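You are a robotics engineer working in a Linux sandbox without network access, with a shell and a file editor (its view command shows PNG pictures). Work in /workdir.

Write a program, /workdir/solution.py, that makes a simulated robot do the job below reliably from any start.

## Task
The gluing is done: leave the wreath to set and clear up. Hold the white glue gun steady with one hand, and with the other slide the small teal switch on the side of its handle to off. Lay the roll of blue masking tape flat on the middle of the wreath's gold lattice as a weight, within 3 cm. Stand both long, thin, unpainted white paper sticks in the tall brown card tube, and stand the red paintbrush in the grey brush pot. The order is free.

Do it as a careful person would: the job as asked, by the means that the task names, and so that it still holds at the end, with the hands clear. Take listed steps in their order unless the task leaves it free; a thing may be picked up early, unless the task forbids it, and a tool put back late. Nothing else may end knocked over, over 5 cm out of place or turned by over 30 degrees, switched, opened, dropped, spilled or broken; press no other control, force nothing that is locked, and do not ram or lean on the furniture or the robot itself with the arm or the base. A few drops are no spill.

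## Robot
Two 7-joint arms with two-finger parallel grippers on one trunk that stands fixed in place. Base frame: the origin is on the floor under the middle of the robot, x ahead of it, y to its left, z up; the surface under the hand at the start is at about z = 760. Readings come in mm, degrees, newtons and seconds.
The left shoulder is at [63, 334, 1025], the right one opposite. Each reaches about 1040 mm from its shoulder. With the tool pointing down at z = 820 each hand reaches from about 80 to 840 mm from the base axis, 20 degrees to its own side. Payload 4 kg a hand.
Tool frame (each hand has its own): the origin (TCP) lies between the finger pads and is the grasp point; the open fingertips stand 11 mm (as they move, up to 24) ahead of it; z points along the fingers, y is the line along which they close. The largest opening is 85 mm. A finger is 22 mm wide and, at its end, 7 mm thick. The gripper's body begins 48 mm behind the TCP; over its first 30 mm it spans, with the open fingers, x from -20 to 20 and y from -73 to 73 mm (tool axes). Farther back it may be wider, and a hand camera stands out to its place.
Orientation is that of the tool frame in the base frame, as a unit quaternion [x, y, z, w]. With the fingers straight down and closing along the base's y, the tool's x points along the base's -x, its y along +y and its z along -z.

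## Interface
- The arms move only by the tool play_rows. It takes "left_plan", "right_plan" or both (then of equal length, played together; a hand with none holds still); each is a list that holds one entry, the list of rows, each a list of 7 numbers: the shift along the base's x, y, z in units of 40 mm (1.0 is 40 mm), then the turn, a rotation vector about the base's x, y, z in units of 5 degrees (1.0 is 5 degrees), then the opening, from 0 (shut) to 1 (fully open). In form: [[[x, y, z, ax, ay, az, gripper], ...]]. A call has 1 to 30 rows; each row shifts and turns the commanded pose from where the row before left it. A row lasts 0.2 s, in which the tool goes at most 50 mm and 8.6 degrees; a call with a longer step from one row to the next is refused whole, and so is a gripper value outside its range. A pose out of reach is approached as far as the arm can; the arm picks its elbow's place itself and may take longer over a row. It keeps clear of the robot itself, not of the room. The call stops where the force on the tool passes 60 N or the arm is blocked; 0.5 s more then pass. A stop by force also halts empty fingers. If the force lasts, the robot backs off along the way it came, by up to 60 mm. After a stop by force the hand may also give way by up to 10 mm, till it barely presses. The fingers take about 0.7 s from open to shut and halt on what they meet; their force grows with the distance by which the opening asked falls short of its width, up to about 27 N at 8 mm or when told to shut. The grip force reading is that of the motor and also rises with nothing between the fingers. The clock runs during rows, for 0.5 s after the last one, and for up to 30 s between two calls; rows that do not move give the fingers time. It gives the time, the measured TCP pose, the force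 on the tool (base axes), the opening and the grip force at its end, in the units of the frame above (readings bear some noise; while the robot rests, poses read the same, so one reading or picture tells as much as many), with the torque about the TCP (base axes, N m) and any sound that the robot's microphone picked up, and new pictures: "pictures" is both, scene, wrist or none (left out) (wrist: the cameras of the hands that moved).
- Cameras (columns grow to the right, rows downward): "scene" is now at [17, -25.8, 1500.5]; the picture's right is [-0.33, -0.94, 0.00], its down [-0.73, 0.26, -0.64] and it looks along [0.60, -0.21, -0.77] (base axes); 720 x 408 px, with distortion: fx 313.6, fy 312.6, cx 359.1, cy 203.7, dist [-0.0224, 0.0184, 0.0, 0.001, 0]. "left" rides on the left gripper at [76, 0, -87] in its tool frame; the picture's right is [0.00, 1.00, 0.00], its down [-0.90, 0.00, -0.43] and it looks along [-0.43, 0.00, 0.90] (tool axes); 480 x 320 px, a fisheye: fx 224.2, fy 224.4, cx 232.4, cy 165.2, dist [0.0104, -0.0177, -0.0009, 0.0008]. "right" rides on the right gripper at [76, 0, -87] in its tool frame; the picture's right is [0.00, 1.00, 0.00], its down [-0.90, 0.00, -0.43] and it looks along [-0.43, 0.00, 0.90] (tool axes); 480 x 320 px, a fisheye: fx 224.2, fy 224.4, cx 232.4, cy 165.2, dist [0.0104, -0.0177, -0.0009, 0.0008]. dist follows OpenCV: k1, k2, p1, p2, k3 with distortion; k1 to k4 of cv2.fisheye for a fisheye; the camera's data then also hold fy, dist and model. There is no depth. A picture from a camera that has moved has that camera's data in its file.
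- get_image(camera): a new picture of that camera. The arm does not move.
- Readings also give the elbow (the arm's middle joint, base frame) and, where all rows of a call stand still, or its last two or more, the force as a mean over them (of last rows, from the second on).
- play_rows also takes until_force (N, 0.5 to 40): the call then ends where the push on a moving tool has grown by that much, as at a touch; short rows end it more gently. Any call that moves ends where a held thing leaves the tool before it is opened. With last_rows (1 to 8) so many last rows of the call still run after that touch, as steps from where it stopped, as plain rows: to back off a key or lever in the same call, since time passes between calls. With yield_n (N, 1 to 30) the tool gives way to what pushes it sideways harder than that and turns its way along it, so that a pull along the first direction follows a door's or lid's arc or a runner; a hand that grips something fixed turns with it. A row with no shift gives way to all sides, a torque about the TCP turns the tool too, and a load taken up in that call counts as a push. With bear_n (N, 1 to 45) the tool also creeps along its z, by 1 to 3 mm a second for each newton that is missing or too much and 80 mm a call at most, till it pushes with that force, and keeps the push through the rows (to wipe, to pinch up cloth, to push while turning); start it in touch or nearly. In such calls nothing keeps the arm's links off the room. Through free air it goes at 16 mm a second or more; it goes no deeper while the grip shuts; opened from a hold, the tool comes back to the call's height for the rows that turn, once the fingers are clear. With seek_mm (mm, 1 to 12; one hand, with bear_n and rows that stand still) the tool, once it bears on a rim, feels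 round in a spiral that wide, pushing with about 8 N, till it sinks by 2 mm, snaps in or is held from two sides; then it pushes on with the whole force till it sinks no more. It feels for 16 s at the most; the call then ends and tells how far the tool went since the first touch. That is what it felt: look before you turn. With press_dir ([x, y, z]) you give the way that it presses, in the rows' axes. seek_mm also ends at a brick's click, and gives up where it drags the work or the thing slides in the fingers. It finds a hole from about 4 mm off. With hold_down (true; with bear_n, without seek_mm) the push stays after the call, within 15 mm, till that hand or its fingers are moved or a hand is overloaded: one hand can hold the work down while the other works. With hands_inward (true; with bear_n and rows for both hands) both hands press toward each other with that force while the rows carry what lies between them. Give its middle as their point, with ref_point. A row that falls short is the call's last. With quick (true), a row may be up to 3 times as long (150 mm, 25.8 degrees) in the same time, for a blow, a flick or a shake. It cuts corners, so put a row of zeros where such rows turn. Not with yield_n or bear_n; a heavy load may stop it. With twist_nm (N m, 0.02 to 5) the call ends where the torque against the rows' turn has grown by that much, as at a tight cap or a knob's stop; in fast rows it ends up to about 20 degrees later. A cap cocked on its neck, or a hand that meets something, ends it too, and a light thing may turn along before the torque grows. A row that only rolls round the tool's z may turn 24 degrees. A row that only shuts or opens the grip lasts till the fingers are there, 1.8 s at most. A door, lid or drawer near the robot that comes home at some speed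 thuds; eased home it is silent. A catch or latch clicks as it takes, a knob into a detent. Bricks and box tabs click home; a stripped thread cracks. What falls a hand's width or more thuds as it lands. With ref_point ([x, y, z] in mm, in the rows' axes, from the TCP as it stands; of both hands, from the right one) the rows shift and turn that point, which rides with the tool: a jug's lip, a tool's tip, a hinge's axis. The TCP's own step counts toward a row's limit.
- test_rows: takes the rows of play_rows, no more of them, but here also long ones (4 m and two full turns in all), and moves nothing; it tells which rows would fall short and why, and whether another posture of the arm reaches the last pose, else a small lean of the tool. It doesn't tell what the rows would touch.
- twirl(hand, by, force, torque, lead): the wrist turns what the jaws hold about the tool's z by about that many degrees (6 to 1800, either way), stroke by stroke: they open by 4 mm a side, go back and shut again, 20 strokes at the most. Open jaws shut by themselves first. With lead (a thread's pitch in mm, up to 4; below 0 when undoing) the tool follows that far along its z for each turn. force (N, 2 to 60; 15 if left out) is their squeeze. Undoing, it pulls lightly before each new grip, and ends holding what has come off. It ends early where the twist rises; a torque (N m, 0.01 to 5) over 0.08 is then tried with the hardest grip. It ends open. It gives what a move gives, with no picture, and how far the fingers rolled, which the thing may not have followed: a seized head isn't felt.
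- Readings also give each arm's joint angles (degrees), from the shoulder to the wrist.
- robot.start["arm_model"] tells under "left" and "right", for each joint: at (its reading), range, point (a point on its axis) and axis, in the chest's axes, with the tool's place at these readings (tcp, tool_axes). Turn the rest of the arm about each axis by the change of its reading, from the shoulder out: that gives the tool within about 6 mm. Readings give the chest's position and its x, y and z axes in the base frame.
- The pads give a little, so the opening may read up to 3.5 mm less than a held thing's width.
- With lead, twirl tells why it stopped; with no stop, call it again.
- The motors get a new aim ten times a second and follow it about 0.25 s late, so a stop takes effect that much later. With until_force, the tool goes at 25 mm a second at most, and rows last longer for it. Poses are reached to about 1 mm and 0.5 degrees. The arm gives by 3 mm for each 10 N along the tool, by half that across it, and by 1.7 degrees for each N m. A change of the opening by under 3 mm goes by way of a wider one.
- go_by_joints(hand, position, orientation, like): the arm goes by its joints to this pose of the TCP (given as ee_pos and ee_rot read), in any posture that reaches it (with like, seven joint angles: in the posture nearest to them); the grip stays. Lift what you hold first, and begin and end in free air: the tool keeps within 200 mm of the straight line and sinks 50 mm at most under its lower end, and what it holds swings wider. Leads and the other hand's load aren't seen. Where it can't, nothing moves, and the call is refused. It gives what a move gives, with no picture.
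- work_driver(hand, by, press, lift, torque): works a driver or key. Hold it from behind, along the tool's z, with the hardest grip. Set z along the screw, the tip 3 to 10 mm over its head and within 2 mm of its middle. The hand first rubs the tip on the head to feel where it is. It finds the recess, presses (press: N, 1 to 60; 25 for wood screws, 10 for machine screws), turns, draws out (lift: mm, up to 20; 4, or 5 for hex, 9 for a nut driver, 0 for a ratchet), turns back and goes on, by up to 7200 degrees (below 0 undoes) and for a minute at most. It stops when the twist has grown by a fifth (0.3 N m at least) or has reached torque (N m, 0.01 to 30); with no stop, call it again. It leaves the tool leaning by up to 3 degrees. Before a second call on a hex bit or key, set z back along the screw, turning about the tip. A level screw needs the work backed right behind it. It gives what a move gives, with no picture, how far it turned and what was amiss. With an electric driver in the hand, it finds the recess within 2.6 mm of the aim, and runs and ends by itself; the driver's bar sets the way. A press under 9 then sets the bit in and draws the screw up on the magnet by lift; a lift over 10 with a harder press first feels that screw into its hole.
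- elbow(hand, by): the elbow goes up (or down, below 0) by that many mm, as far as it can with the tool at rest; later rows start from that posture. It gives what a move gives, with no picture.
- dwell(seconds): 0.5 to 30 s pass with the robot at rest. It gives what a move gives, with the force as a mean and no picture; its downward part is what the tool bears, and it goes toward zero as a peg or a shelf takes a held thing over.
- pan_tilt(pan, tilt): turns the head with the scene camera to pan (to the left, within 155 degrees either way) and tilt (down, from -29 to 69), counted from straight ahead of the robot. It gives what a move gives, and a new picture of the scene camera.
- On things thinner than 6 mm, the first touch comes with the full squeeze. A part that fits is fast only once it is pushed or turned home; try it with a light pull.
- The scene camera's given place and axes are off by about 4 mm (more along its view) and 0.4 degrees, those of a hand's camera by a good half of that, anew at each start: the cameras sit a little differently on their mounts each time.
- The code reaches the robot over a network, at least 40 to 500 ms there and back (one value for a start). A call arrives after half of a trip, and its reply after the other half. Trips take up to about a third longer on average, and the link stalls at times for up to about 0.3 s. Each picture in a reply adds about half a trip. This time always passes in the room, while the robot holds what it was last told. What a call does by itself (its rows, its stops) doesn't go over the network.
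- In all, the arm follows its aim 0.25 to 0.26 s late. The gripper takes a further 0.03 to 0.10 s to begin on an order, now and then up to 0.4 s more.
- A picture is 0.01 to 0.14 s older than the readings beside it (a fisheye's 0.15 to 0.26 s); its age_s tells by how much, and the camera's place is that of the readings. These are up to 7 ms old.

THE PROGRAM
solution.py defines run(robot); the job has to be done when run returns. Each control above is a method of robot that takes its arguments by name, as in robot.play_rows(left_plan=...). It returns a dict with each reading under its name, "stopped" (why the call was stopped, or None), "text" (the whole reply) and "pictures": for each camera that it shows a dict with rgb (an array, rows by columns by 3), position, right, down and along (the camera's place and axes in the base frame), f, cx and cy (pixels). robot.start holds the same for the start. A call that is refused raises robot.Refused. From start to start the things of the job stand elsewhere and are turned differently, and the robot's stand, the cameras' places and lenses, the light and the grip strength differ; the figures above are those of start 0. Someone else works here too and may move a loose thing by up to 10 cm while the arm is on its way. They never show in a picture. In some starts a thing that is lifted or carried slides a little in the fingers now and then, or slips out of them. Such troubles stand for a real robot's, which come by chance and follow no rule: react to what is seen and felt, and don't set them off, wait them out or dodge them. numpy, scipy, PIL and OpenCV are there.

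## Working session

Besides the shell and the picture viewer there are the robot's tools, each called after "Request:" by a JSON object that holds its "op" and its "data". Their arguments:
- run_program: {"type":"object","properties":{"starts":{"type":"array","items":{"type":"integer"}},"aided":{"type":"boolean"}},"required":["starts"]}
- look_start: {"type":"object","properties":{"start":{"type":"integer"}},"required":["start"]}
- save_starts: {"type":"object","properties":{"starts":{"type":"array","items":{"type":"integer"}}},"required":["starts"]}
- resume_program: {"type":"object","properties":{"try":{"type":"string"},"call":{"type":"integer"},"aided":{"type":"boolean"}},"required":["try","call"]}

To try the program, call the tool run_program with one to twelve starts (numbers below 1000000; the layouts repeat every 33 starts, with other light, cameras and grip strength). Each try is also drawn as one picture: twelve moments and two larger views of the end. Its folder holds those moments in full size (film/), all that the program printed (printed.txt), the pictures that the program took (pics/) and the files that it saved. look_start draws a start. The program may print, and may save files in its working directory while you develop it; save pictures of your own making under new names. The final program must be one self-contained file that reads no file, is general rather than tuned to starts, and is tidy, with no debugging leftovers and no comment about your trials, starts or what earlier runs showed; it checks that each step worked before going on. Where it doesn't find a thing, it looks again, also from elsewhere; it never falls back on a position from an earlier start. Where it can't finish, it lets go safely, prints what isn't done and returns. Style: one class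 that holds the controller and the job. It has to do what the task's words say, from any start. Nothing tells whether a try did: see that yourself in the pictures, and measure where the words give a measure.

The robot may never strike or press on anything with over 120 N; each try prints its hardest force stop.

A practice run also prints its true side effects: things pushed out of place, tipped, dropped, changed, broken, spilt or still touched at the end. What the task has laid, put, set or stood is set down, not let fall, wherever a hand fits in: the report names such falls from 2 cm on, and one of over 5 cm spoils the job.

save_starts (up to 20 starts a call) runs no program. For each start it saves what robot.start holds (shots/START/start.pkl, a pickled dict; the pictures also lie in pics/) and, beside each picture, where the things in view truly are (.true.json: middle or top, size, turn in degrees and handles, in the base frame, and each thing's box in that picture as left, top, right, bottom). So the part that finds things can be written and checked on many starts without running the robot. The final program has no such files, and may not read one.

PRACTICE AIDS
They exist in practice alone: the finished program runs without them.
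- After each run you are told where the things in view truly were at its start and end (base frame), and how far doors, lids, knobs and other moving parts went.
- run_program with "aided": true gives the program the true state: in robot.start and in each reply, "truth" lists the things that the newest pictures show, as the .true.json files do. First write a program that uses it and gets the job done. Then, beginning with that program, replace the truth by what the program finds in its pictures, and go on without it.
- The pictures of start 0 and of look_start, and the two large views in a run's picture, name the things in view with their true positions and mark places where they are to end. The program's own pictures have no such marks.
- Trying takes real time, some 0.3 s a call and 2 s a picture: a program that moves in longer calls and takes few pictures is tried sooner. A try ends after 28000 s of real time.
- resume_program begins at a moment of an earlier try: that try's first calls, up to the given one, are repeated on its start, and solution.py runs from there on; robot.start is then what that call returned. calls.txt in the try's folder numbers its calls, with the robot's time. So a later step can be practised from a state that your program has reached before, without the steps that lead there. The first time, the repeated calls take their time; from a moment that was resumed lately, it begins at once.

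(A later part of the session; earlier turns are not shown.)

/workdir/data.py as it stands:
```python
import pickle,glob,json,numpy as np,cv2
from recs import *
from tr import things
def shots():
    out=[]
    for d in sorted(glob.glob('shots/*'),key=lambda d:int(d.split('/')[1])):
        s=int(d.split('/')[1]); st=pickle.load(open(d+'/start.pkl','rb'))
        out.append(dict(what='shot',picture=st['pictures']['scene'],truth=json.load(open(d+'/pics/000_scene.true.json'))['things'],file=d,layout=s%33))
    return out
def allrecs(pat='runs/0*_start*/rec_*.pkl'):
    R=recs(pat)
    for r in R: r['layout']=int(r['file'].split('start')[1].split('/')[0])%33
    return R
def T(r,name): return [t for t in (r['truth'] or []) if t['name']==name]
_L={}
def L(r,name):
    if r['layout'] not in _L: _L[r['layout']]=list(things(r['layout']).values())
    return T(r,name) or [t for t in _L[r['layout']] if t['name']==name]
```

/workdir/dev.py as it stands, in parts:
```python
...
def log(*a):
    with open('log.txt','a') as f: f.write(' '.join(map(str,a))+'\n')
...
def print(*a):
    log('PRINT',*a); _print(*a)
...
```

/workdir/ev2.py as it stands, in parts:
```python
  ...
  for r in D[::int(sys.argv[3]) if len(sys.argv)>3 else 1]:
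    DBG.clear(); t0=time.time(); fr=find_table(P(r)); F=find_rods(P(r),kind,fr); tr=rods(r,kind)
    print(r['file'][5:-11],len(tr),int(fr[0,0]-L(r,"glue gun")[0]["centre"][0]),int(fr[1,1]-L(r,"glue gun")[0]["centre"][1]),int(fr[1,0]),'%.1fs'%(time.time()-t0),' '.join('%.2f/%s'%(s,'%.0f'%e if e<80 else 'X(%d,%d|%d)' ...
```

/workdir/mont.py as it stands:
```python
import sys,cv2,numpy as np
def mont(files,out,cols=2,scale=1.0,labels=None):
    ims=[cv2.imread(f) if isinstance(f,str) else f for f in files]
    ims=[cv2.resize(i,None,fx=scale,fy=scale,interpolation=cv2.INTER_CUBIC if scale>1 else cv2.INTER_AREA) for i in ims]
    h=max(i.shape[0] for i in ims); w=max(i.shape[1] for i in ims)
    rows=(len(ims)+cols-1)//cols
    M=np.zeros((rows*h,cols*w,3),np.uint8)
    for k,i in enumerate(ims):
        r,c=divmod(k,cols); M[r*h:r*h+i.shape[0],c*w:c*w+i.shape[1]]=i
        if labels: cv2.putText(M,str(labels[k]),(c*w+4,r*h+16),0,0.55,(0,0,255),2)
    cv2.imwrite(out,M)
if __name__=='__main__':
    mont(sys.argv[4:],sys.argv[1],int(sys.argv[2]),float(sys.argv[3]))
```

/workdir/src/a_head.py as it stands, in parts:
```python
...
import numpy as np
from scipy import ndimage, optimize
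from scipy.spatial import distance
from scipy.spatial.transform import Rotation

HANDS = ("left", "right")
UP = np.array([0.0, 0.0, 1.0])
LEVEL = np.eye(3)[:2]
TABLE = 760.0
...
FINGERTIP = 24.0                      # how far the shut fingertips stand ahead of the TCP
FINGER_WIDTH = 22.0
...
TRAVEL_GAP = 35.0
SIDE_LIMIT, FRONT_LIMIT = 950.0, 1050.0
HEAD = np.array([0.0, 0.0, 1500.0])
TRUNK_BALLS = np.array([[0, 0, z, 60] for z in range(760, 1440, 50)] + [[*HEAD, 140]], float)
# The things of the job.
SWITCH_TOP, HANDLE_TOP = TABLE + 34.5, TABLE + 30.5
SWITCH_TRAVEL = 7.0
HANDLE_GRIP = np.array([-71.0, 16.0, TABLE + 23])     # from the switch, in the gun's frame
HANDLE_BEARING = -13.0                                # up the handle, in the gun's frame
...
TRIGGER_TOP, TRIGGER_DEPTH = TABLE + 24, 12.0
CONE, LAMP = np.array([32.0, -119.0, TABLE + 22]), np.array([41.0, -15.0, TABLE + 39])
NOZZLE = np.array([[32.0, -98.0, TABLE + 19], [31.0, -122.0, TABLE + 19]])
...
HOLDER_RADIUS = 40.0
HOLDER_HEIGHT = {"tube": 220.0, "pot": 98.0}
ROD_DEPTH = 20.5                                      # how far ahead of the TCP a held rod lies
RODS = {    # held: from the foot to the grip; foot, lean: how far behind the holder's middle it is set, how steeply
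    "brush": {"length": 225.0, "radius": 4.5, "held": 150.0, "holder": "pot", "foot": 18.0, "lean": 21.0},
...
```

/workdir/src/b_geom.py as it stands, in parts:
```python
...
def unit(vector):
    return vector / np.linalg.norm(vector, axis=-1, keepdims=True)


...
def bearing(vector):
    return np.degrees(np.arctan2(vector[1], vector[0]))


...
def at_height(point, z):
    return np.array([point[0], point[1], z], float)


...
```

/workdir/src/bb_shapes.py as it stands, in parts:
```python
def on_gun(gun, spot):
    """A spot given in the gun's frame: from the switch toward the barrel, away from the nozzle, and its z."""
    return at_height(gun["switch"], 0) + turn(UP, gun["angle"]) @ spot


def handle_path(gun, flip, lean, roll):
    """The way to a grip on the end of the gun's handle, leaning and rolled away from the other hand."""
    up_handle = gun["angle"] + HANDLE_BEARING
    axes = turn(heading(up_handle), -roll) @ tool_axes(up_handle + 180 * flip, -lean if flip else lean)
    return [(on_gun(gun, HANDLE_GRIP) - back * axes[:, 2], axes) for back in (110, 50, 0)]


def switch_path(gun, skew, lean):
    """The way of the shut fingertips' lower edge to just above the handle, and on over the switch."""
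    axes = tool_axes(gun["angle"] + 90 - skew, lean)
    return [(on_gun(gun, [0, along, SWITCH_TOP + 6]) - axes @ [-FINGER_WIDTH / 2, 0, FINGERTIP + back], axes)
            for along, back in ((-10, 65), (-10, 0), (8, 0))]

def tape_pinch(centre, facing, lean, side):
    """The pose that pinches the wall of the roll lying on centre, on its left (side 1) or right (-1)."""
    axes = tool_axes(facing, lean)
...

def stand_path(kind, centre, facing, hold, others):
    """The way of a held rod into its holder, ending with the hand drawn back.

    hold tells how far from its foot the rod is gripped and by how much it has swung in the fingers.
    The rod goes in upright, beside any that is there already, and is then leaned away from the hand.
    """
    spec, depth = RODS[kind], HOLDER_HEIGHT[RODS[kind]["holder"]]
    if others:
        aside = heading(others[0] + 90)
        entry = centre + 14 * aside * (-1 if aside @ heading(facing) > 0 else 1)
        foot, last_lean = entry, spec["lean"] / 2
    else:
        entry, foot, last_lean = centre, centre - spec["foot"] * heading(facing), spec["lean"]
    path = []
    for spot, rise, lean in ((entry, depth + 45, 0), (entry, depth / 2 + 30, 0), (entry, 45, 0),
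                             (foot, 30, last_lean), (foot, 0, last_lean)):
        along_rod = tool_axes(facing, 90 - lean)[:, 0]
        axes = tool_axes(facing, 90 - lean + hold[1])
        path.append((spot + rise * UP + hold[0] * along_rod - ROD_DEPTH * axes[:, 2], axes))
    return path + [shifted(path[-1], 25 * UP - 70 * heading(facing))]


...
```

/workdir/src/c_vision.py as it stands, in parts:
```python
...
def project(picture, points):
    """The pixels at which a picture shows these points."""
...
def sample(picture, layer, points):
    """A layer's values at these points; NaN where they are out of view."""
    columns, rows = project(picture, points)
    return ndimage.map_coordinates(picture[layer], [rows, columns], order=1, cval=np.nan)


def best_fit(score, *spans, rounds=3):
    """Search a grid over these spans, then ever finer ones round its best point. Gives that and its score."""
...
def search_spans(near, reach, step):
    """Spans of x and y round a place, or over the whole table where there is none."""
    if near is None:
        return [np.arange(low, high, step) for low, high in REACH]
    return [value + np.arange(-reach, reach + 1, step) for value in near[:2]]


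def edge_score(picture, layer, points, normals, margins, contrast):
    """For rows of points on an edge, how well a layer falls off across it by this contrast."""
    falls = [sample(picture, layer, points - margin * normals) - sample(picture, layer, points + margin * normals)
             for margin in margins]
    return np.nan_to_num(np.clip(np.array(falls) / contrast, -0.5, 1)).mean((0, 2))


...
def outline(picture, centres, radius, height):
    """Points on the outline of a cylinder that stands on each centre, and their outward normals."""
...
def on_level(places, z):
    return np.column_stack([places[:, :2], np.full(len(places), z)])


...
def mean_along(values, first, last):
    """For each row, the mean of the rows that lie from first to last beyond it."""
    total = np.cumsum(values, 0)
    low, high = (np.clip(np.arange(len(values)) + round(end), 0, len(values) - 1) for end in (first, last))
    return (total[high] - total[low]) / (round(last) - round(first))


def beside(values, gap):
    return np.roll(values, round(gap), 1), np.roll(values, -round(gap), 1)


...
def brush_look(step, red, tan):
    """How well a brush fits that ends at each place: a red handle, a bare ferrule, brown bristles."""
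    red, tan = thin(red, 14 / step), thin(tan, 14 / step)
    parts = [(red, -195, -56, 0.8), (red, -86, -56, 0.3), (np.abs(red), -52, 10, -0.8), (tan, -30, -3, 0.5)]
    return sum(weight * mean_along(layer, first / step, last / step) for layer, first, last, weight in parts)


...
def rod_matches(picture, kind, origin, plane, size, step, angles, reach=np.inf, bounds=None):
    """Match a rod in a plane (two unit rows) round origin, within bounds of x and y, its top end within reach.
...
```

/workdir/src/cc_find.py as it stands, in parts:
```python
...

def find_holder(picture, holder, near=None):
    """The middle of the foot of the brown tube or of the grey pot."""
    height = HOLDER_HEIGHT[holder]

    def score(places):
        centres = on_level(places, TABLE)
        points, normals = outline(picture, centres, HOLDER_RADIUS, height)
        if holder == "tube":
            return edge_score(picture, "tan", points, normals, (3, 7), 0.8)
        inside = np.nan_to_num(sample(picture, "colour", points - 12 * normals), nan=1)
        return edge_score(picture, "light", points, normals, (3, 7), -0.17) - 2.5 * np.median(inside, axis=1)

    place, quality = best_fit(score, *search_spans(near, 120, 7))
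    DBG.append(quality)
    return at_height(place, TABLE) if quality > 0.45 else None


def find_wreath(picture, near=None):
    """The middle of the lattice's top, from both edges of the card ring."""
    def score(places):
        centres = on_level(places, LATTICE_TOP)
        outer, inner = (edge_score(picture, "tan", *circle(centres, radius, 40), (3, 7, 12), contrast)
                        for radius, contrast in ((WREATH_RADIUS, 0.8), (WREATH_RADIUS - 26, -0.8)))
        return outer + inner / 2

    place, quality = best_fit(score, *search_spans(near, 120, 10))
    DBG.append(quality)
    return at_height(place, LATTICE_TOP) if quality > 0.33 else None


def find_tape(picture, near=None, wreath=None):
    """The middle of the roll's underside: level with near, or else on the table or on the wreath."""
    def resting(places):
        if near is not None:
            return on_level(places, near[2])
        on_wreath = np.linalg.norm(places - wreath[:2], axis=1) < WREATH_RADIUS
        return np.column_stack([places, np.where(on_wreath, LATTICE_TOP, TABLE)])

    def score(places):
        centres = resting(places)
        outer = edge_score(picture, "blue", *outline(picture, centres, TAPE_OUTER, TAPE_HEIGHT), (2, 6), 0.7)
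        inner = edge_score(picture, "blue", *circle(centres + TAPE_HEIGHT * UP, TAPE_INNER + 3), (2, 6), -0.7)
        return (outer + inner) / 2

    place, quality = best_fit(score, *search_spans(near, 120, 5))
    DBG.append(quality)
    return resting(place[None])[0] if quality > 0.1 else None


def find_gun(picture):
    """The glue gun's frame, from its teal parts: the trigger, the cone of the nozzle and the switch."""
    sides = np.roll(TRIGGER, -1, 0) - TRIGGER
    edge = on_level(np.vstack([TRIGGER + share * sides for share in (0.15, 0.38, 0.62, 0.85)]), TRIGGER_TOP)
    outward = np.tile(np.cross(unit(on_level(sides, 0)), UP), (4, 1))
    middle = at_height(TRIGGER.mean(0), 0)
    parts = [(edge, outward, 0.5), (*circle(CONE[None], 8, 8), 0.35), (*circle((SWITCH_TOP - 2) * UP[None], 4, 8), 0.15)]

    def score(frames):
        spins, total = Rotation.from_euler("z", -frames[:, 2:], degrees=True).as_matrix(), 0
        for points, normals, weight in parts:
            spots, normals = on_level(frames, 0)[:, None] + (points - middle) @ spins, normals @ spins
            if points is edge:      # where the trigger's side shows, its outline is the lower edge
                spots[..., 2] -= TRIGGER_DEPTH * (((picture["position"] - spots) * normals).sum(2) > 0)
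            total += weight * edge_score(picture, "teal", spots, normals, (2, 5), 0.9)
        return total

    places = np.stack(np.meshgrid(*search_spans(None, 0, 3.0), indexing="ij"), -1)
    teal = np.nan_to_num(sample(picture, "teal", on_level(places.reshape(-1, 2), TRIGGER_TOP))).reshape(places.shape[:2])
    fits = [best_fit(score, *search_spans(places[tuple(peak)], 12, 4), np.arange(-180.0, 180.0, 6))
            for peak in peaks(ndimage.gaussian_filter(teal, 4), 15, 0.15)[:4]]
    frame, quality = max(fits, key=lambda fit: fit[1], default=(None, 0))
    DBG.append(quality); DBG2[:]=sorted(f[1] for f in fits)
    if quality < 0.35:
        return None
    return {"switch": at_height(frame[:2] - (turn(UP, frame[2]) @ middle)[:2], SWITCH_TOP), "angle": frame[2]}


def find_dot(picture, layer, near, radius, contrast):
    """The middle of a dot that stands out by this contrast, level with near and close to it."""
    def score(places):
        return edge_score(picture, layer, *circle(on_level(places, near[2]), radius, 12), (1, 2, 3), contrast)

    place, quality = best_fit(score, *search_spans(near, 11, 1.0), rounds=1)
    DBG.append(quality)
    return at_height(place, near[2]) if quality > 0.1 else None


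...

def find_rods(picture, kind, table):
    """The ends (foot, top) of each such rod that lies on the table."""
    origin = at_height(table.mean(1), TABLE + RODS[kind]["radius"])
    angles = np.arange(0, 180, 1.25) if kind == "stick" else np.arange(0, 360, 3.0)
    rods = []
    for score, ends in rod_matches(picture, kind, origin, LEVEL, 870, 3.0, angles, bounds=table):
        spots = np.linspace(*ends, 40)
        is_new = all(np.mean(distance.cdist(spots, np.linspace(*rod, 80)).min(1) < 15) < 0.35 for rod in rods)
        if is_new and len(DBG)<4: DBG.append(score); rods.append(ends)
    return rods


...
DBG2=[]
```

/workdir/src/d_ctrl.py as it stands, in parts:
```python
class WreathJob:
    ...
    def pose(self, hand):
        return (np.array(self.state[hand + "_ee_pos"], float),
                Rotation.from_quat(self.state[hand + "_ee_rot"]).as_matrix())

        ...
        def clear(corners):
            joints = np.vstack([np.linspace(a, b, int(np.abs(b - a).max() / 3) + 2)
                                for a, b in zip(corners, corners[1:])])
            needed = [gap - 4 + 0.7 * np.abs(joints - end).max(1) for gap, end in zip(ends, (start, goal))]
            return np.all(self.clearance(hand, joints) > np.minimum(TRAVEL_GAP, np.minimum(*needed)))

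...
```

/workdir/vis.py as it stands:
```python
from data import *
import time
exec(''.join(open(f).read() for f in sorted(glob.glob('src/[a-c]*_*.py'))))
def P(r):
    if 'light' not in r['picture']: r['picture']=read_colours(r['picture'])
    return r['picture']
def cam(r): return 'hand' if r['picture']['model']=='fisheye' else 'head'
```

```bash
cd /workdir && cp -r src src_v1 && python3 - <<'E'
import re
def sub(f,old,new,cnt=1):
    s=open(f).read(); assert old in s,(f,old); open(f,'w').write(s.replace(old,new) if cnt==0 else s.replace(old,new,cnt))
def between(f,a,b,new):
    s=open(f).read(); i=s.index(a); j=s.index(b,i) if b else len(s); open(f,'w').write(s[:i]+new+s[j:])

# ---- constants
f='src/a_head.py'
sub(f,"from scipy import ndimage, optimize\n","from scipy import ndimage\nfrom scipy.sparse import csgraph\n")
sub(f,"SIDE_LIMIT, FRONT_LIMIT = 950.0, 1050.0\n","""SIDE_LIMIT, FRONT_LIMIT, CEILING = 950.0, 1050.0, 1620.0
JARS = np.array([770.0, 440.0, TABLE + 190])           # the corner of the room that jars and bottles take up
""")
sub(f,"HANDLE_GRIP = np.array([-71.0, 16.0, TABLE + 23]) ","HANDLE_GRIP = np.array([-71.0, 16.0, TABLE + 23]) ")
sub(f,"np.array([41.0, -15.0, TABLE + 39])","np.array([38.0, -20.0, TABLE + 39])")
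sub(f,"SWITCH_TOP, HANDLE_TOP = TABLE + 34.5, TABLE + 30.5","SWITCH_TOP = TABLE + 34.5")

# ---- shapes
f='src/bb_shapes.py'
sub(f,"""    return [(on_gun(gun, HANDLE_GRIP) - back * axes[:, 2], axes) for back in (110, 50, 0)]
""","""    tips_below = np.abs(axes[2]) @ [FINGER_WIDTH / 2, 26, FINGERTIP - 1]
    grip = at_height(on_gun(gun, HANDLE_GRIP), TABLE + 3 + tips_below)
    return [(grip - back * axes[:, 2], axes) for back in (110, 50, 0)]
""")
sub(f,"(8, 0))]\n\ndef","(8, 0))]\n\n\ndef")
sub(f,"def stand_path(kind, centre, facing, hold, others):","def stand_path(kind, centre, facing, swing, others):")
sub(f,"hold tells how far from its foot the rod is gripped and by how much it has swung in the fingers.","swing is the angle by which it has turned in the fingers.")
sub(f,"90 - lean + hold[1])","90 - lean + swing)")
sub(f,"hold[0] * along_rod","spec[\"held\"] * along_rod")
sub(f,"centre + 14 * aside","centre + 12 * aside")

# ---- vision
f='src/c_vision.py'
sub(f,"/ FINE,","/ 0.06,")
sub(f,"""    return sum(weight * mean_along(layer, first / step, last / step) for layer, first, last, weight in parts) \\
        - BORDER * np.abs(border)
FINE=0.06; BORDER=4
""","""    return weigh_along(parts, step) - 4 * np.abs(border)
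""")
sub(f,"    return sum(weight * mean_along(layer, first / step, last / step) for layer, first, last, weight in parts)\n","    return weigh_along(parts, step)\n")
sub(f,"def beside(values, gap):",'''def weigh_along(parts, step):
    """The weighted sum of such means, for parts given as (values, first mm, last mm, weight)."""
    return sum(weight * mean_along(values, first / step, last / step) for values, first, last, weight in parts)


def beside(values, gap):''')

f='src/cc_find.py'
between(f,"def find_holder","def find_wreath",'''def find_holder(picture, holder, near=None):
    """The middle of the foot of the brown tube or of the pot, which is grey and a little darker than the table."""
    def score(places):
        points, normals = outline(picture, on_level(places, TABLE), HOLDER_RADIUS, HOLDER_HEIGHT[holder])
        if holder == "tube":
            return edge_score(picture, "tan", points, normals, (3, 7), 0.8)
        colour = np.nan_to_num(sample(picture, "colour", points - 12 * normals), nan=1)
        return (edge_score(picture, "light", points, normals, (3, 7), -0.17) - 2.5 * np.median(colour, axis=1)
                - 2 * np.maximum(edge_score(picture, "light", points, normals, (12,), -1.5) - 0.35, 0))

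    place, quality = best_fit(score, *search_spans(near, 120, 7))
    DBG.append(quality)
    return at_height(place, TABLE) if quality > 0.5 else None


''')
sub(f,"return resting(place[None])[0] if quality > 0.1 else None","return resting(place[None])[0] if quality > 0.36 else None")
sub(f,"DBG.append(quality); DBG2[:]=sorted(f[1] for f in fits)","DBG.append(quality)")
sub(f,"search_spans(near, 11, 1.0), rounds=1)","search_spans(near, 13, 1.0), rounds=1)")
sub(f,"return at_height(place, near[2]) if quality > 0.1 else None","return at_height(place, near[2]) if quality > 0.62 else None")
between(f,"def find_rods",None,'''def find_rods(picture, kind, table, mouth=None):
    """The ends (foot, top) of such rods that lie on the table, the surest first.

    mouth is the middle of the holder's mouth if rods stand in it; what seems to lie there is left out.
    """
    origin = at_height(table.mean(1), TABLE + RODS[kind]["radius"])
    angles = np.arange(0, 180, 1.25) if kind == "stick" else np.arange(0, 360, 3.0)
    rods, least = [], 0.55
    for score, ends in rod_matches(picture, kind, origin, LEVEL, 870, 3.0, angles, bounds=table):
        if score < least:
            break
        spots = np.linspace(*ends, 40)
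        if mouth is not None:
            sights = unit(np.linspace(*(ends + [[-150], [150]] * unit(ends[1] - ends[0])), 140) - picture["position"])
            if np.linalg.norm(np.cross(sights, mouth - picture["position"]), axis=1).min() < HOLDER_RADIUS:
                continue
        if all(np.mean(distance.cdist(spots, np.linspace(*rod, 80)).min(1) < 15) < 0.35 for rod in rods):
            DBG.append(score)
            rods.append(ends)
            least = max(least, score - 0.22)
    return rods or None


def follow_rod(picture, kind, near):
    """The ends of a lying rod, seen from close above its top end."""
    angles = bearing(near[1] - near[0]) + np.arange(-20, 20.5, 1.0)
    score, ends = rod_matches(picture, kind, near[1], LEVEL, 270, 1.0, angles, reach=60)[0]
    DBG.append(score)
    return ends if score > RODS[kind]["clear"] else None


def held_top(picture, pose):
    """How far a held rod stands out of the fingers toward the hand camera, whose view ends at 105 mm."""
    ahead, across = np.arange(25.0, 106.0), np.arange(-20.0, 20.1, 0.5)
    points = pose[0] + np.stack(np.broadcast_arrays(ahead[:, None], across, ROD_DEPTH), -1) @ pose[1].T
    light = np.nan_to_num(sample(picture, "light", points))
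    fine = ndimage.uniform_filter1d(np.abs(ndimage.gaussian_filter(light, (2.5, 2), order=(0, 2))), 11) + 1e-5
    line = fine[:, np.argmax(fine[:30].mean(0) * (np.abs(across) < 5))]
    between = np.sqrt(np.percentile(fine, 35) * np.percentile(line[:30], 30))      # the ground's and the rod's
    return ahead[np.argmax(np.cumsum(np.clip(np.log(line / between), -0.8, 0.3)))]


def held_swing(picture, kind, pose):
    """By how much a held rod has turned in the fingers, seen from the side."""
    spec = RODS[kind]
    along = np.arange(20 - spec["held"], spec["length"] - spec["held"] - 10, 3.0)
    along = along[np.abs(along) > 25]

    def score(lines):
        depth, swing = ROD_DEPTH + lines[:, :1], np.radians(lines[:, 1:])
        points = np.stack([along * np.cos(swing), depth + along * np.sin(swing)], -1) @ pose[1].T[[0, 2]] + pose[0]
        middle, *sides = (sample(picture, "red" if kind == "brush" else "light", points + aside * pose[1][:, 2])
                          for aside in np.array([0, -2.5, 2.5]) * spec["radius"])
        ridge = np.abs(middle - np.mean(sides, 0)) - np.abs(np.subtract(*sides)) / 2
        return np.nan_to_num(np.clip(ridge / (0.25 if kind == "brush" else 0.06), -0.3, 1)).mean(1)

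    line, quality = best_fit(score, np.arange(-18.0, 18.1, 1.5), np.arange(-40.0, 40.1, 0.4), rounds=1)
    DBG.append(quality)
    return line[1] if quality > 0.25 else None


def rod_in_mouth(picture, kind, mouth):
    """Whether a rod crosses the holder's mouth: a red one in the pot, a pale one before the tube's brown wall."""
    away = unit((mouth - picture["position"]) * [1, 1, 0])
    offsets = np.moveaxis(np.mgrid[-14:15:2.0, -36:37:1.0], 0, -1)
    points = mouth + offsets @ [away, np.cross(UP, away)]
    rod = sample(picture, "red", points) if kind == "brush" else 1 - sample(picture, "tan", points)
    stands_out = ndimage.white_tophat(np.nan_to_num(rod), (1, 25))
    DBG.append(np.median(stands_out.max(1)))
    return np.median(stands_out.max(1)) > 0.3
DBG=[]
''')
f='src/a_head.py'
between(f,"RODS = {","TINTS",'''# held: from the foot to the grip; foot, lean: how far behind the holder's middle it is set, and how steeply;
# clear: the least score of a sure match from close by
RODS = {
    "brush": {"count": 1, "length": 225.0, "radius": 4.5, "held": 150.0, "holder": "pot",
              "foot": 18.0, "lean": 21.0, "clear": 0.9},
    "stick": {"count": 2, "length": 408.0, "radius": 3.0, "held": 325.0, "holder": "tube",
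              "foot": 14.0, "lean": 7.5, "clear": 0.35},
}
''')
E
cat > ev8.py <<'E'
from vis import *
import sys
np.set_printoptions(suppress=True,linewidth=160)
pat=sys.argv[1] if len(sys.argv)>1 else 'runs/00[78]_start*'
o={}
for r in allrecs(pat+'/rec_*.pkl'):
    w=r['what'].split()
    if w[0] not in('hover','down','stood','lifted'): continue
    p=P(r); h=min(HANDS,key=lambda h:abs(r['widths'][h]-7)); X,A=r['poses'][h]
    if w[0]=='lifted':
        if r['widths'][h]<14: o.setdefault('top '+('brush' if r['widths'][h]>7.5 else 'stick'),[]).append([held_top(p,(X,A))])
        continue
    kind=w[1]; holder=RODS[kind]['holder']; c=at_height(L(r,{'tube':'tall card tube','pot':'brush pot'}[holder])[0]['centre'],TABLE)
    e=find_holder(p,holder,c+[20,-15,0]); v=[*((e-c)[:2] if e is not None else [np.nan]*2),DBG[-1]]
    if not np.hypot(*v[:2])<15: print(r['file'],np.round(v,2))
    o.setdefault(f'holder {w[0]} {kind} {cam(r)}',[]).append(v)
    if w[0]=='hover':
        s=held_swing(p,kind,(X,A)); o.setdefault('swing '+kind,[]).append([np.nan if s is None else s,DBG[-1]])
        if s is None or abs(s)>2: print(r['file'],s,DBG[-1])
        held_swing(p,kind,(X+A[:,2]*150,A)); o.setdefault('noswing '+kind,[]).append([DBG[-1]])
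    if w[0]=='stood' and cam(r)=='hand':
        rod_in_mouth(p,kind,(e if e is not None else c)+HOLDER_HEIGHT[holder]*UP); o.setdefault('mouth '+kind,[]).append([DBG[-1]])
for k,v in sorted(o.items()):
    v=np.array(v); print(k,len(v),'mean',np.nanmean(v,0).round(2),'sd',np.nanstd(v,0).round(2),'min',np.nanmin(v,0).round(2),'max',np.nanmax(v,0).round(2))
E
python3 ev8.py
```

```text
runs/007_start0/rec_025_hover_brush.pkl -17.333333333333414 0.7291666666666666
runs/007_start1/rec_032_hover_brush.pkl -2.000000000000135 0.7339034756027858
runs/007_start1/rec_033_down_brush.pkl [133.33  71.89   0.56]
runs/007_start2/rec_023_hover_brush.pkl -4.933333333333458 0.7309360597852178
runs/008_start1/rec_024_down_brush.pkl [116.48  13.3    0.52]
runs/008_start14/rec_023_hover_brush.pkl -4.533333333333459 0.7408451575912659
runs/008_start16/rec_033_hover_brush.pkl -2.133333333333468 0.7356413213017916
runs/008_start18/rec_025_hover_brush.pkl -3.066666666666798 0.6879869015393435
runs/008_start19/rec_023_hover_brush.pkl -2.800000000000132 0.7068478417081258
runs/008_start24/rec_045_down_brush.pkl [137.74  28.33   0.57]
runs/008_start31/rec_025_hover_brush.pkl -3.2000000000001307 0.7568641896100865
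runs/008_start9/rec_023_hover_brush.pkl -2.000000000000135 0.7947489577003329
holder down brush head 12 mean [30.99 11.52  0.64] sd [57.09 19.95  0.06] min [-11.33  -4.85   0.52] max [137.74  71.89   0.73]
holder down stick head 23 mean [2.57 0.32 0.77] sd [4.4  3.78 0.07] min [-6.67 -7.7   0.63] max [10.19  7.07  0.88]
holder hover brush head 12 mean [-1.14  1.76  0.86] sd [4.31 3.62 0.04] min [-7.96 -5.89  0.78] max [4.48 6.56 0.93]
holder hover stick head 23 mean [2.55 0.25 0.79] sd [4.35 3.72 0.07] min [-7.19 -7.7   0.63] max [9.93 6.81 0.88]
holder stood brush hand 12 mean [0.79 1.56 0.82] sd [2.64 2.17 0.05] min [-4.33 -2.    0.73] max [5.  5.  0.9]
holder stood brush head 12 mean [-1.01  1.54  0.84] sd [4.35 3.4  0.05] min [-8.48 -5.37  0.75] max [6.04 6.3  0.92]
holder stood stick hand 23 mean [-1.03  0.52  0.89] sd [1.9  3.27 0.03] min [-4.59 -5.89  0.83] max [1.63 4.48 0.93]
holder stood stick head 23 mean [2.71 0.06 0.78] sd [4.55 3.87 0.07] min [-6.93 -7.7   0.64] max [10.7   6.81  0.87]
mouth brush 12 mean [1.] sd [0.] min [1.] max [1.]
mouth stick 23 mean [0.67] sd [0.13] min [0.33] max [0.82]
noswing brush 12 mean [0.02] sd [0.01] min [0.01] max [0.03]
noswing stick 23 mean [0.27] sd [0.09] min [0.09] max [0.47]
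swing brush 12 mean [-3.32  0.74] sd [4.61 0.02] min [-17.33   0.69] max [1.2  0.79]
swing stick 23 mean [-0.01  0.77] sd [0.35 0.09] min [-0.93  0.66] max [0.8  0.95]
top brush 12 mean [79.67] sd [7.86] min [75.] max [105.]
top stick 28 mean [78.96] sd [18.81] min [25.] max [89.]
```

```bash
cd /workdir && cat > m6.py <<'E'
from vis import *
from mont import mont
ims=[];lab=[]
for r in allrecs('runs/00[78]_start*/rec_*.pkl'):
    w=r['what'].split()
    if w[0] not in ('lifted','stood','hover'): continue
    p=P(r); h=min(HANDS,key=lambda h:abs(r['widths'][h]-7)); X,A=r['poses'][h]
    if w[0]=='lifted' and r['widths'][h]<7.5:
        t=held_top(p,(X,A))
        if t<70: print(r['file'],t,r['widths'])
    if r['what']=='stood stick' and cam(r)=='hand':
        c=find_holder(p,'tube',np.array(L(r,'tall card tube')[0]['centre'])); mouth=c+220*UP
        rod_in_mouth(p,'stick',mouth)
        away = unit((mouth - p["position"]) * [1, 1, 0]); o=np.moveaxis(np.mgrid[50:-50:-1.0, -50:50:1.0], 0, -1); pts=mouth+o@[away,np.cross(UP,away)]
        c,w_=project(p,pts); im=cv2.remap(bgr(r),c.astype(np.float32),w_.astype(np.float32),cv2.INTER_LINEAR)
        t=cv2.cvtColor((np.nan_to_num(sample(p,'tan',pts))*255).astype(np.uint8),cv2.COLOR_GRAY2BGR)
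        ims.append(np.vstack([im,t])); lab.append('%.2f'%DBG[-1])
    if r['what']=='hover brush':
        o=np.moveaxis(np.mgrid[100:-200:-1.5,-75:75:1.5],0,-1); pts=X+ROD_DEPTH*A[:,2]+o@A[:,[0,2]].T
        t=cv2.cvtColor((np.nan_to_num(sample(p,'red',pts))*255).astype(np.uint8),cv2.COLOR_GRAY2BGR)
        ims.append(t); lab.append('%.1f'%held_swing(p,'brush',(X,A)))
mont(ims,'v/t.png',12,1.3,lab)
E
python3 m6.py
```

```text
runs/008_start1/rec_012_lifted.pkl 25.0 {'left': 20.2, 'right': 0.1}
runs/008_start14/rec_012_lifted.pkl 25.0 {'left': 20.4, 'right': 0.0}
runs/008_start16/rec_022_lifted.pkl 25.0 {'left': 19.7, 'right': 0.0}
```

View /workdir/v/t.png

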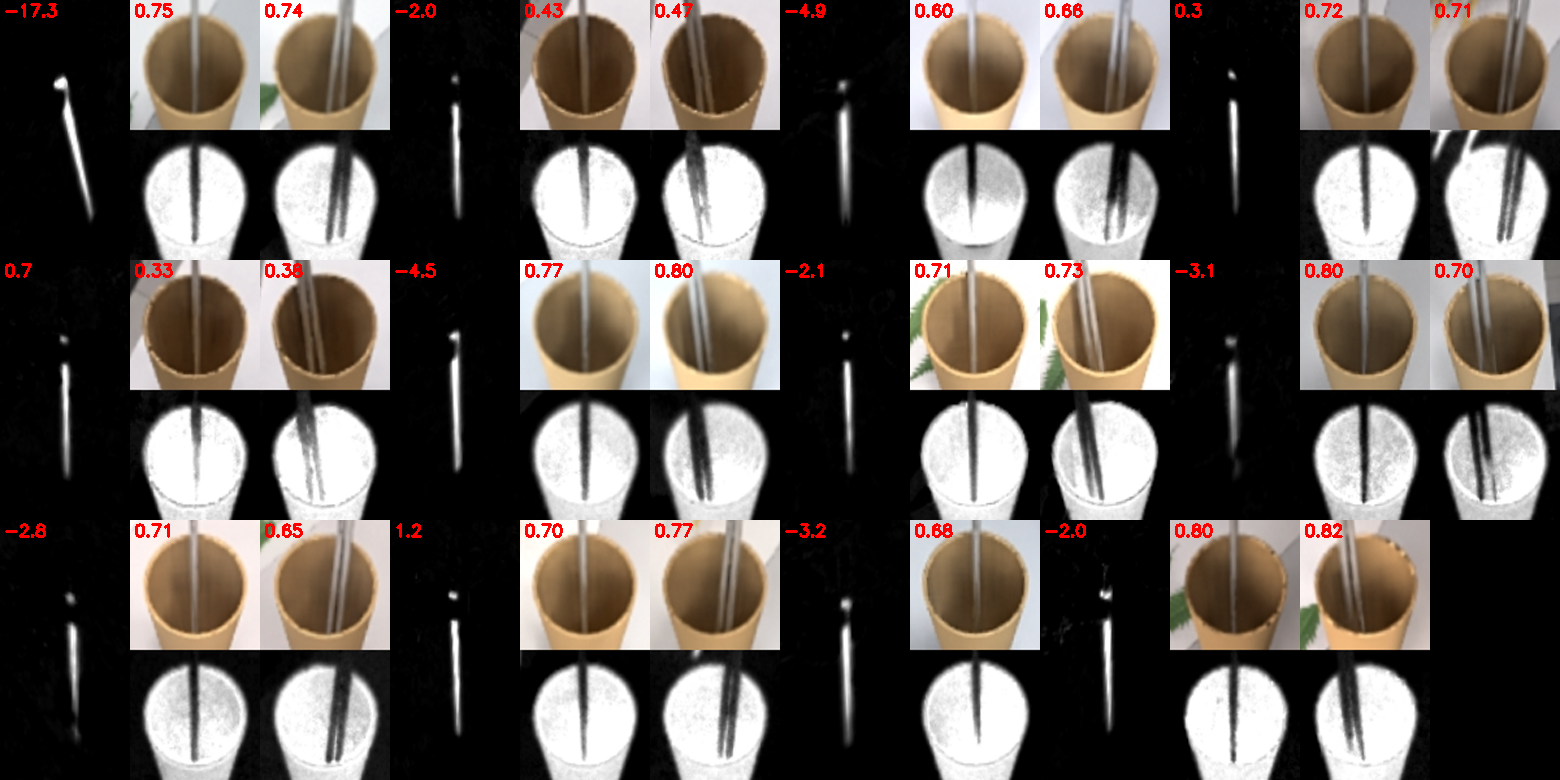

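```bash
cd /workdir && python3 - <<'E'
from vis import *
for f in ('runs/007_start0/rec_02[3-7]*.pkl',):
  for r in allrecs(f):
    h=min(HANDS,key=lambda h:abs(r['widths'][h]-9)); X,A=r['poses'][h]
    for t in T(r,'art brush'):
        if t['centre'][2]>790: print(r['what'],t['tilt'],t['yaw'],(A.T@(t['centre']-X)).round(1),t['foot_top_z'],r['widths'])
E
python3 - <<'E'
import os; os.chdir('/workdir')
def sub(f,old,new):
    s=open(f).read(); assert old in s,(f,old); open(f,'w').write(s.replace(old,new,1))
f='src/cc_find.py'
sub(f,'''    along = along[np.abs(along) > 25]
''','''    along = along[(along < -25) | ((along > 25) & (kind == "stick"))]
''')
sub(f,'(0.25 if kind == "brush" else 0.06)','(0.9 if kind == "brush" else 0.06)')
sub(f,'return line[1] if quality > 0.25 else None','return line[1] if quality > (0.2 if kind == "brush" else 0.5) else None')
sub(f,"np.mgrid[-14:15:2.0, -36:37:1.0]","np.mgrid[-14:27:2.0, -60:61:1.0]")
sub(f,"""    stands_out = ndimage.white_tophat(np.nan_to_num(rod), (1, 25))
    DBG.append(np.median(stands_out.max(1)))
    return np.median(stands_out.max(1)) > 0.3""","""    stands_out = ndimage.white_tophat(np.nan_to_num(rod), (1, 25))[:, 28:-28]
    DBG.append(np.percentile(stands_out.max(1), 70))
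    return np.percentile(stands_out.max(1), 70) > 0.3""")
E
python3 ev8.py | grep -v ^holder; cat > ev9.py <<'E'
from vis import *
import sys
np.set_printoptions(suppress=True,linewidth=160)
D=[r for r in allrecs(sys.argv[1] if len(sys.argv)>1 else 'runs/00[78]_start*/rec_*_survey.pkl') if abs(r['poses']['left'][0][1]-620)<5 and abs(r['poses']['right'][0][1]+620)<5][::3]+shots()
for holder,name in (('pot','brush pot'),('tube','tall card tube')):
    o=[]
    for r in D:
        c=np.array(L(r,name)[0]['centre']); e=find_holder(P(r),holder)
        v=[*((e-c)[:2] if e is not None else [np.nan]*2),DBG[-1]]; o.append(v)
        if not np.hypot(*v[:2])<15 or v[2]<0.68: print(holder,r['file'],np.round(v,2))
    v=np.array(o); print(holder,len(v),np.nanmean(v,0).round(2),np.nanstd(v,0).round(2))
E
python3 ev9.py
```

```text
lifted 12 -55.0 [-36.7  -0.3  26.2] [847.0, 901.0] {'left': 60.4, 'right': 9.1}
held brush 102 -45.0 [-33.1  -0.4  26.1] [908.0, 1131.0] {'left': 60.4, 'right': 9.1}
hover brush 102 -45.0 [-33.1  -0.4  26.1] [908.0, 1131.0] {'left': 60.4, 'right': 9.1}
down brush 80 137.0 [-33.3   0.   26.4] [764.0, 987.0] {'left': 60.4, 'right': 9.1}
stood brush 54 139.0 [-496.5  244.9  258.5] [764.0, 951.0] {'left': 60.4, 'right': 70.1}
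runs/007_start0/rec_025_hover_brush.pkl -14.133333333333425 0.9886358633799229
runs/007_start1/rec_033_down_brush.pkl [133.33  71.89   0.56]
runs/008_start1/rec_024_down_brush.pkl [116.48  13.3    0.52]
runs/008_start16/rec_033_hover_brush.pkl -2.2666666666668007 0.8264823810665558
runs/008_start24/rec_045_down_brush.pkl [137.74  28.33   0.57]
runs/008_start31/rec_025_hover_brush.pkl -2.4000000000001336 0.955230446989343
mouth brush 12 mean [1.] sd [0.] min [1.] max [1.]
mouth stick 23 mean [0.75] sd [0.08] min [0.52] max [0.84]
noswing brush 12 mean [0.] sd [0.] min [0.] max [0.01]
noswing stick 23 mean [0.27] sd [0.09] min [0.09] max [0.47]
swing brush 12 mean [-2.1   0.88] sd [3.69 0.11] min [-14.13   0.6 ] max [-0.13  0.99]
swing stick 23 mean [-0.01  0.77] sd [0.35 0.09] min [-0.93  0.66] max [0.8  0.95]
top brush 12 mean [79.67] sd [7.86] min [75.] max [105.]
top stick 28 mean [78.96] sd [18.81] min [25.] max [89.]
pot shots/22 [0.59 9.48 0.63]
pot shots/28 [ 509.81 -677.11    0.61]
pot shots/30 [-16.26  -3.3    0.88]
pot 65 [ 8.19 -9.11  0.85] [62.9  83.65  0.06]
tube runs/007_start2/rec_015_survey.pkl [-5.19  8.11  0.67]
tube runs/007_start2/rec_037_survey.pkl [-4.41  7.33  0.67]
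tube shots/2 [-5.96  7.33  0.67]
tube 65 [0.51 1.32 0.83] [4.21 4.31 0.07]
```

```bash
cd /workdir && python3 - <<'E'
def sub(f,old,new):
    s=open(f).read(); assert old in s,(f,old); open(f,'w').write(s.replace(old,new,1))
sub('src/cc_find.py','return at_height(place, TABLE) if quality > 0.5 else None','return at_height(place, TABLE) if quality > (0.5 if holder == "tube" else 0.66) else None')
sub('src/bb_shapes.py','(entry, depth / 2 + 30, 0)','(entry, depth - 35, 0)')
s=open('ev2.py').read()
s=s.replace("F=find_rods(P(r),kind,fr); tr=rods(r,kind)","tr=rods(r,kind); hd=RODS[kind]['holder']; mouth=find_holder(P(r),hd)+HOLDER_HEIGHT[hd]*UP if len(tr)<RODS[kind]['count'] else None; DBG.clear(); F=find_rods(P(r),kind,fr,mouth) or []")
open('ev2.py','w').write(s)
E
(python3 ev2.py stick 'runs/00[78]_start*/rec_0[2-9]*_survey.pkl' 1 > o1.txt &  python3 ev2.py brush 'runs/00[78]_start*/rec_0[1-3]*_survey.pkl' 2 > o2.txt; wait); cat o1.txt o2.txt | cut -c1-150
```

```text
007_start0/rec_020 2 -335 467 -820 1.7s 0.82/16 0.75/13
007_start0/rec_029 2 -335 467 -820 1.7s 0.77/22 0.72/8
007_start0/rec_039 1 -335 457 -820 2.0s 0.84/8
007_start0/rec_044 1 -335 469 -820 1.8s 0.78/8
007_start0/rec_054 0 -335 467 -820 1.8s 
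007_start1/rec_024 2 -330 464 -792 1.7s 0.90/3
007_start1/rec_027 2 -330 466 -792 1.8s 0.86/2 0.67/25
007_start1/rec_036 2 -330 466 -792 1.7s 0.84/3 0.72/8
007_start1/rec_046 1 -332 466 -792 2.0s 0.61/8
007_start1/rec_056 0 -330 466 -792 1.8s 
007_start2/rec_027 2 -334 452 -784 1.6s 0.87/6 0.79/7
007_start2/rec_037 1 -334 452 -784 1.8s 0.82/14
007_start2/rec_047 0 -334 452 -784 2.0s 
007_start3/rec_027 2 -326 469 -820 1.7s 0.68/4 0.67/15
007_start3/rec_037 1 -326 469 -820 2.0s 0.59/64
007_start3/rec_047 0 -326 469 -820 2.0s 
008_start1/rec_027 2 -330 468 -792 1.7s 0.85/3 0.67/30
008_start1/rec_037 1 -330 468 -792 1.9s 0.72/8
008_start1/rec_047 0 -330 468 -792 1.9s 
008_start14/rec_027 2 -324 459 -820 1.5s 0.85/6 0.84/6
008_start14/rec_037 1 -324 459 -820 1.8s 0.89/6
008_start14/rec_047 0 -324 461 -820 1.8s 
008_start16/rec_025 2 -324 463 -820 1.5s 0.86/8 0.85/8
008_start16/rec_028 2 -324 463 -820 1.6s 0.86/8 0.85/8
008_start16/rec_037 2 -324 463 -820 1.7s 0.85/8 0.81/9
008_start16/rec_047 1 -324 463 -820 1.9s 0.90/8
008_start16/rec_057 0 -324 463 -820 1.8s 
008_start18/rec_029 2 -328 459 -820 1.5s 0.85/2 0.70/4
008_start18/rec_039 1 -328 459 -820 1.7s 0.82/6
008_start18/rec_049 0 -328 459 -820 1.8s 
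008_start19/rec_027 2 -330 481 -820 1.5s 0.83/6 0.68/6
008_start19/rec_037 1 -332 481 -820 1.8s 0.76/8
008_start19/rec_047 0 -330 481 -820 1.8s 
008_start24/rec_021 2 -328 470 -820 1.6s 0.87/4 0.80/6
008_start24/rec_026 2 -328 470 -820 1.6s 0.87/4 0.81/6
008_start24/rec_036 2 -328 470 -820 1.5s 0.87/4 0.81/6
008_start24/rec_039 2 -328 470 -820 1.4s 0.87/4 0.80/6
008_start24/rec_048 2 -328 470 -820 1.5s 0.86/4 0.81/6
008_start24/rec_058 1 -328 470 -820 1.7s 0.80/6
008_start24/rec_068 0 -326 470 -820 1.7s 
008_start31/rec_029 2 -339 460 -820 1.5s 0.87/11 0.85/14
008_start31/rec_039 1 -339 460 -820 1.7s 0.87/11
008_start9/rec_027 2 -328 473 -820 1.5s 0.85/3 0.84/4
008_start9/rec_037 1 -328 473 -820 1.8s 0.85/3
008_start9/rec_047 0 -328 473 -820 1.7s 
007_start0/rec_017 1 -335 467 -820 1.3s 0.89/13
007_start0/rec_029 0 -335 467 -820 1.5s 
007_start1/rec_010 1 -330 466 -792 1.2s 0.82/8
007_start1/rec_016 1 -330 464 -792 1.2s 0.83/9
007_start1/rec_027 1 -330 466 -792 1.2s 0.83/8
007_start2/rec_015 1 -334 452 -784 1.1s 0.72/12
007_start2/rec_027 0 -334 452 -784 1.4s 
007_start3/rec_015 1 -326 471 -820 1.1s 0.87/16
007_start3/rec_027 0 -326 469 -820 1.3s 
008_start1/rec_015 1 -330 468 -792 1.0s 0.79/11
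008_start1/rec_027 0 -330 468 -792 1.5s 
008_start14/rec_015 1 -324 459 -820 1.1s 1.06/10
008_start14/rec_027 0 -324 459 -820 1.5s 
008_start16/rec_011 1 -324 462 -820 1.0s 1.02/6
008_start16/rec_025 1 -324 463 -820 1.0s 1.01/6
008_start16/rec_037 0 -324 463 -820 1.3s 
008_start18/rec_018 1 -328 459 -820 1.0s 0.67/14
008_start18/rec_039 0 -328 459 -820 1.3s 
008_start19/rec_018 1 -332 481 -820 1.1s 0.94/11
008_start19/rec_037 0 -332 481 -820 1.5s 
008_start24/rec_016 1 -328 470 -820 1.2s 1.10/11
008_start24/rec_026 1 -328 470 -820 1.2s 1.11/11
008_start24/rec_039 1 -328 470 -820 1.2s 1.11/11
008_start31/rec_018 1 -339 460 -820 1.2s 0.92/13
008_start31/rec_039 0 -339 460 -820 1.6s 
008_start9/rec_018 1 -328 473 -820 1.2s 1.05/11
008_start9/rec_037 0 -328 473 -820 1.6s 
```

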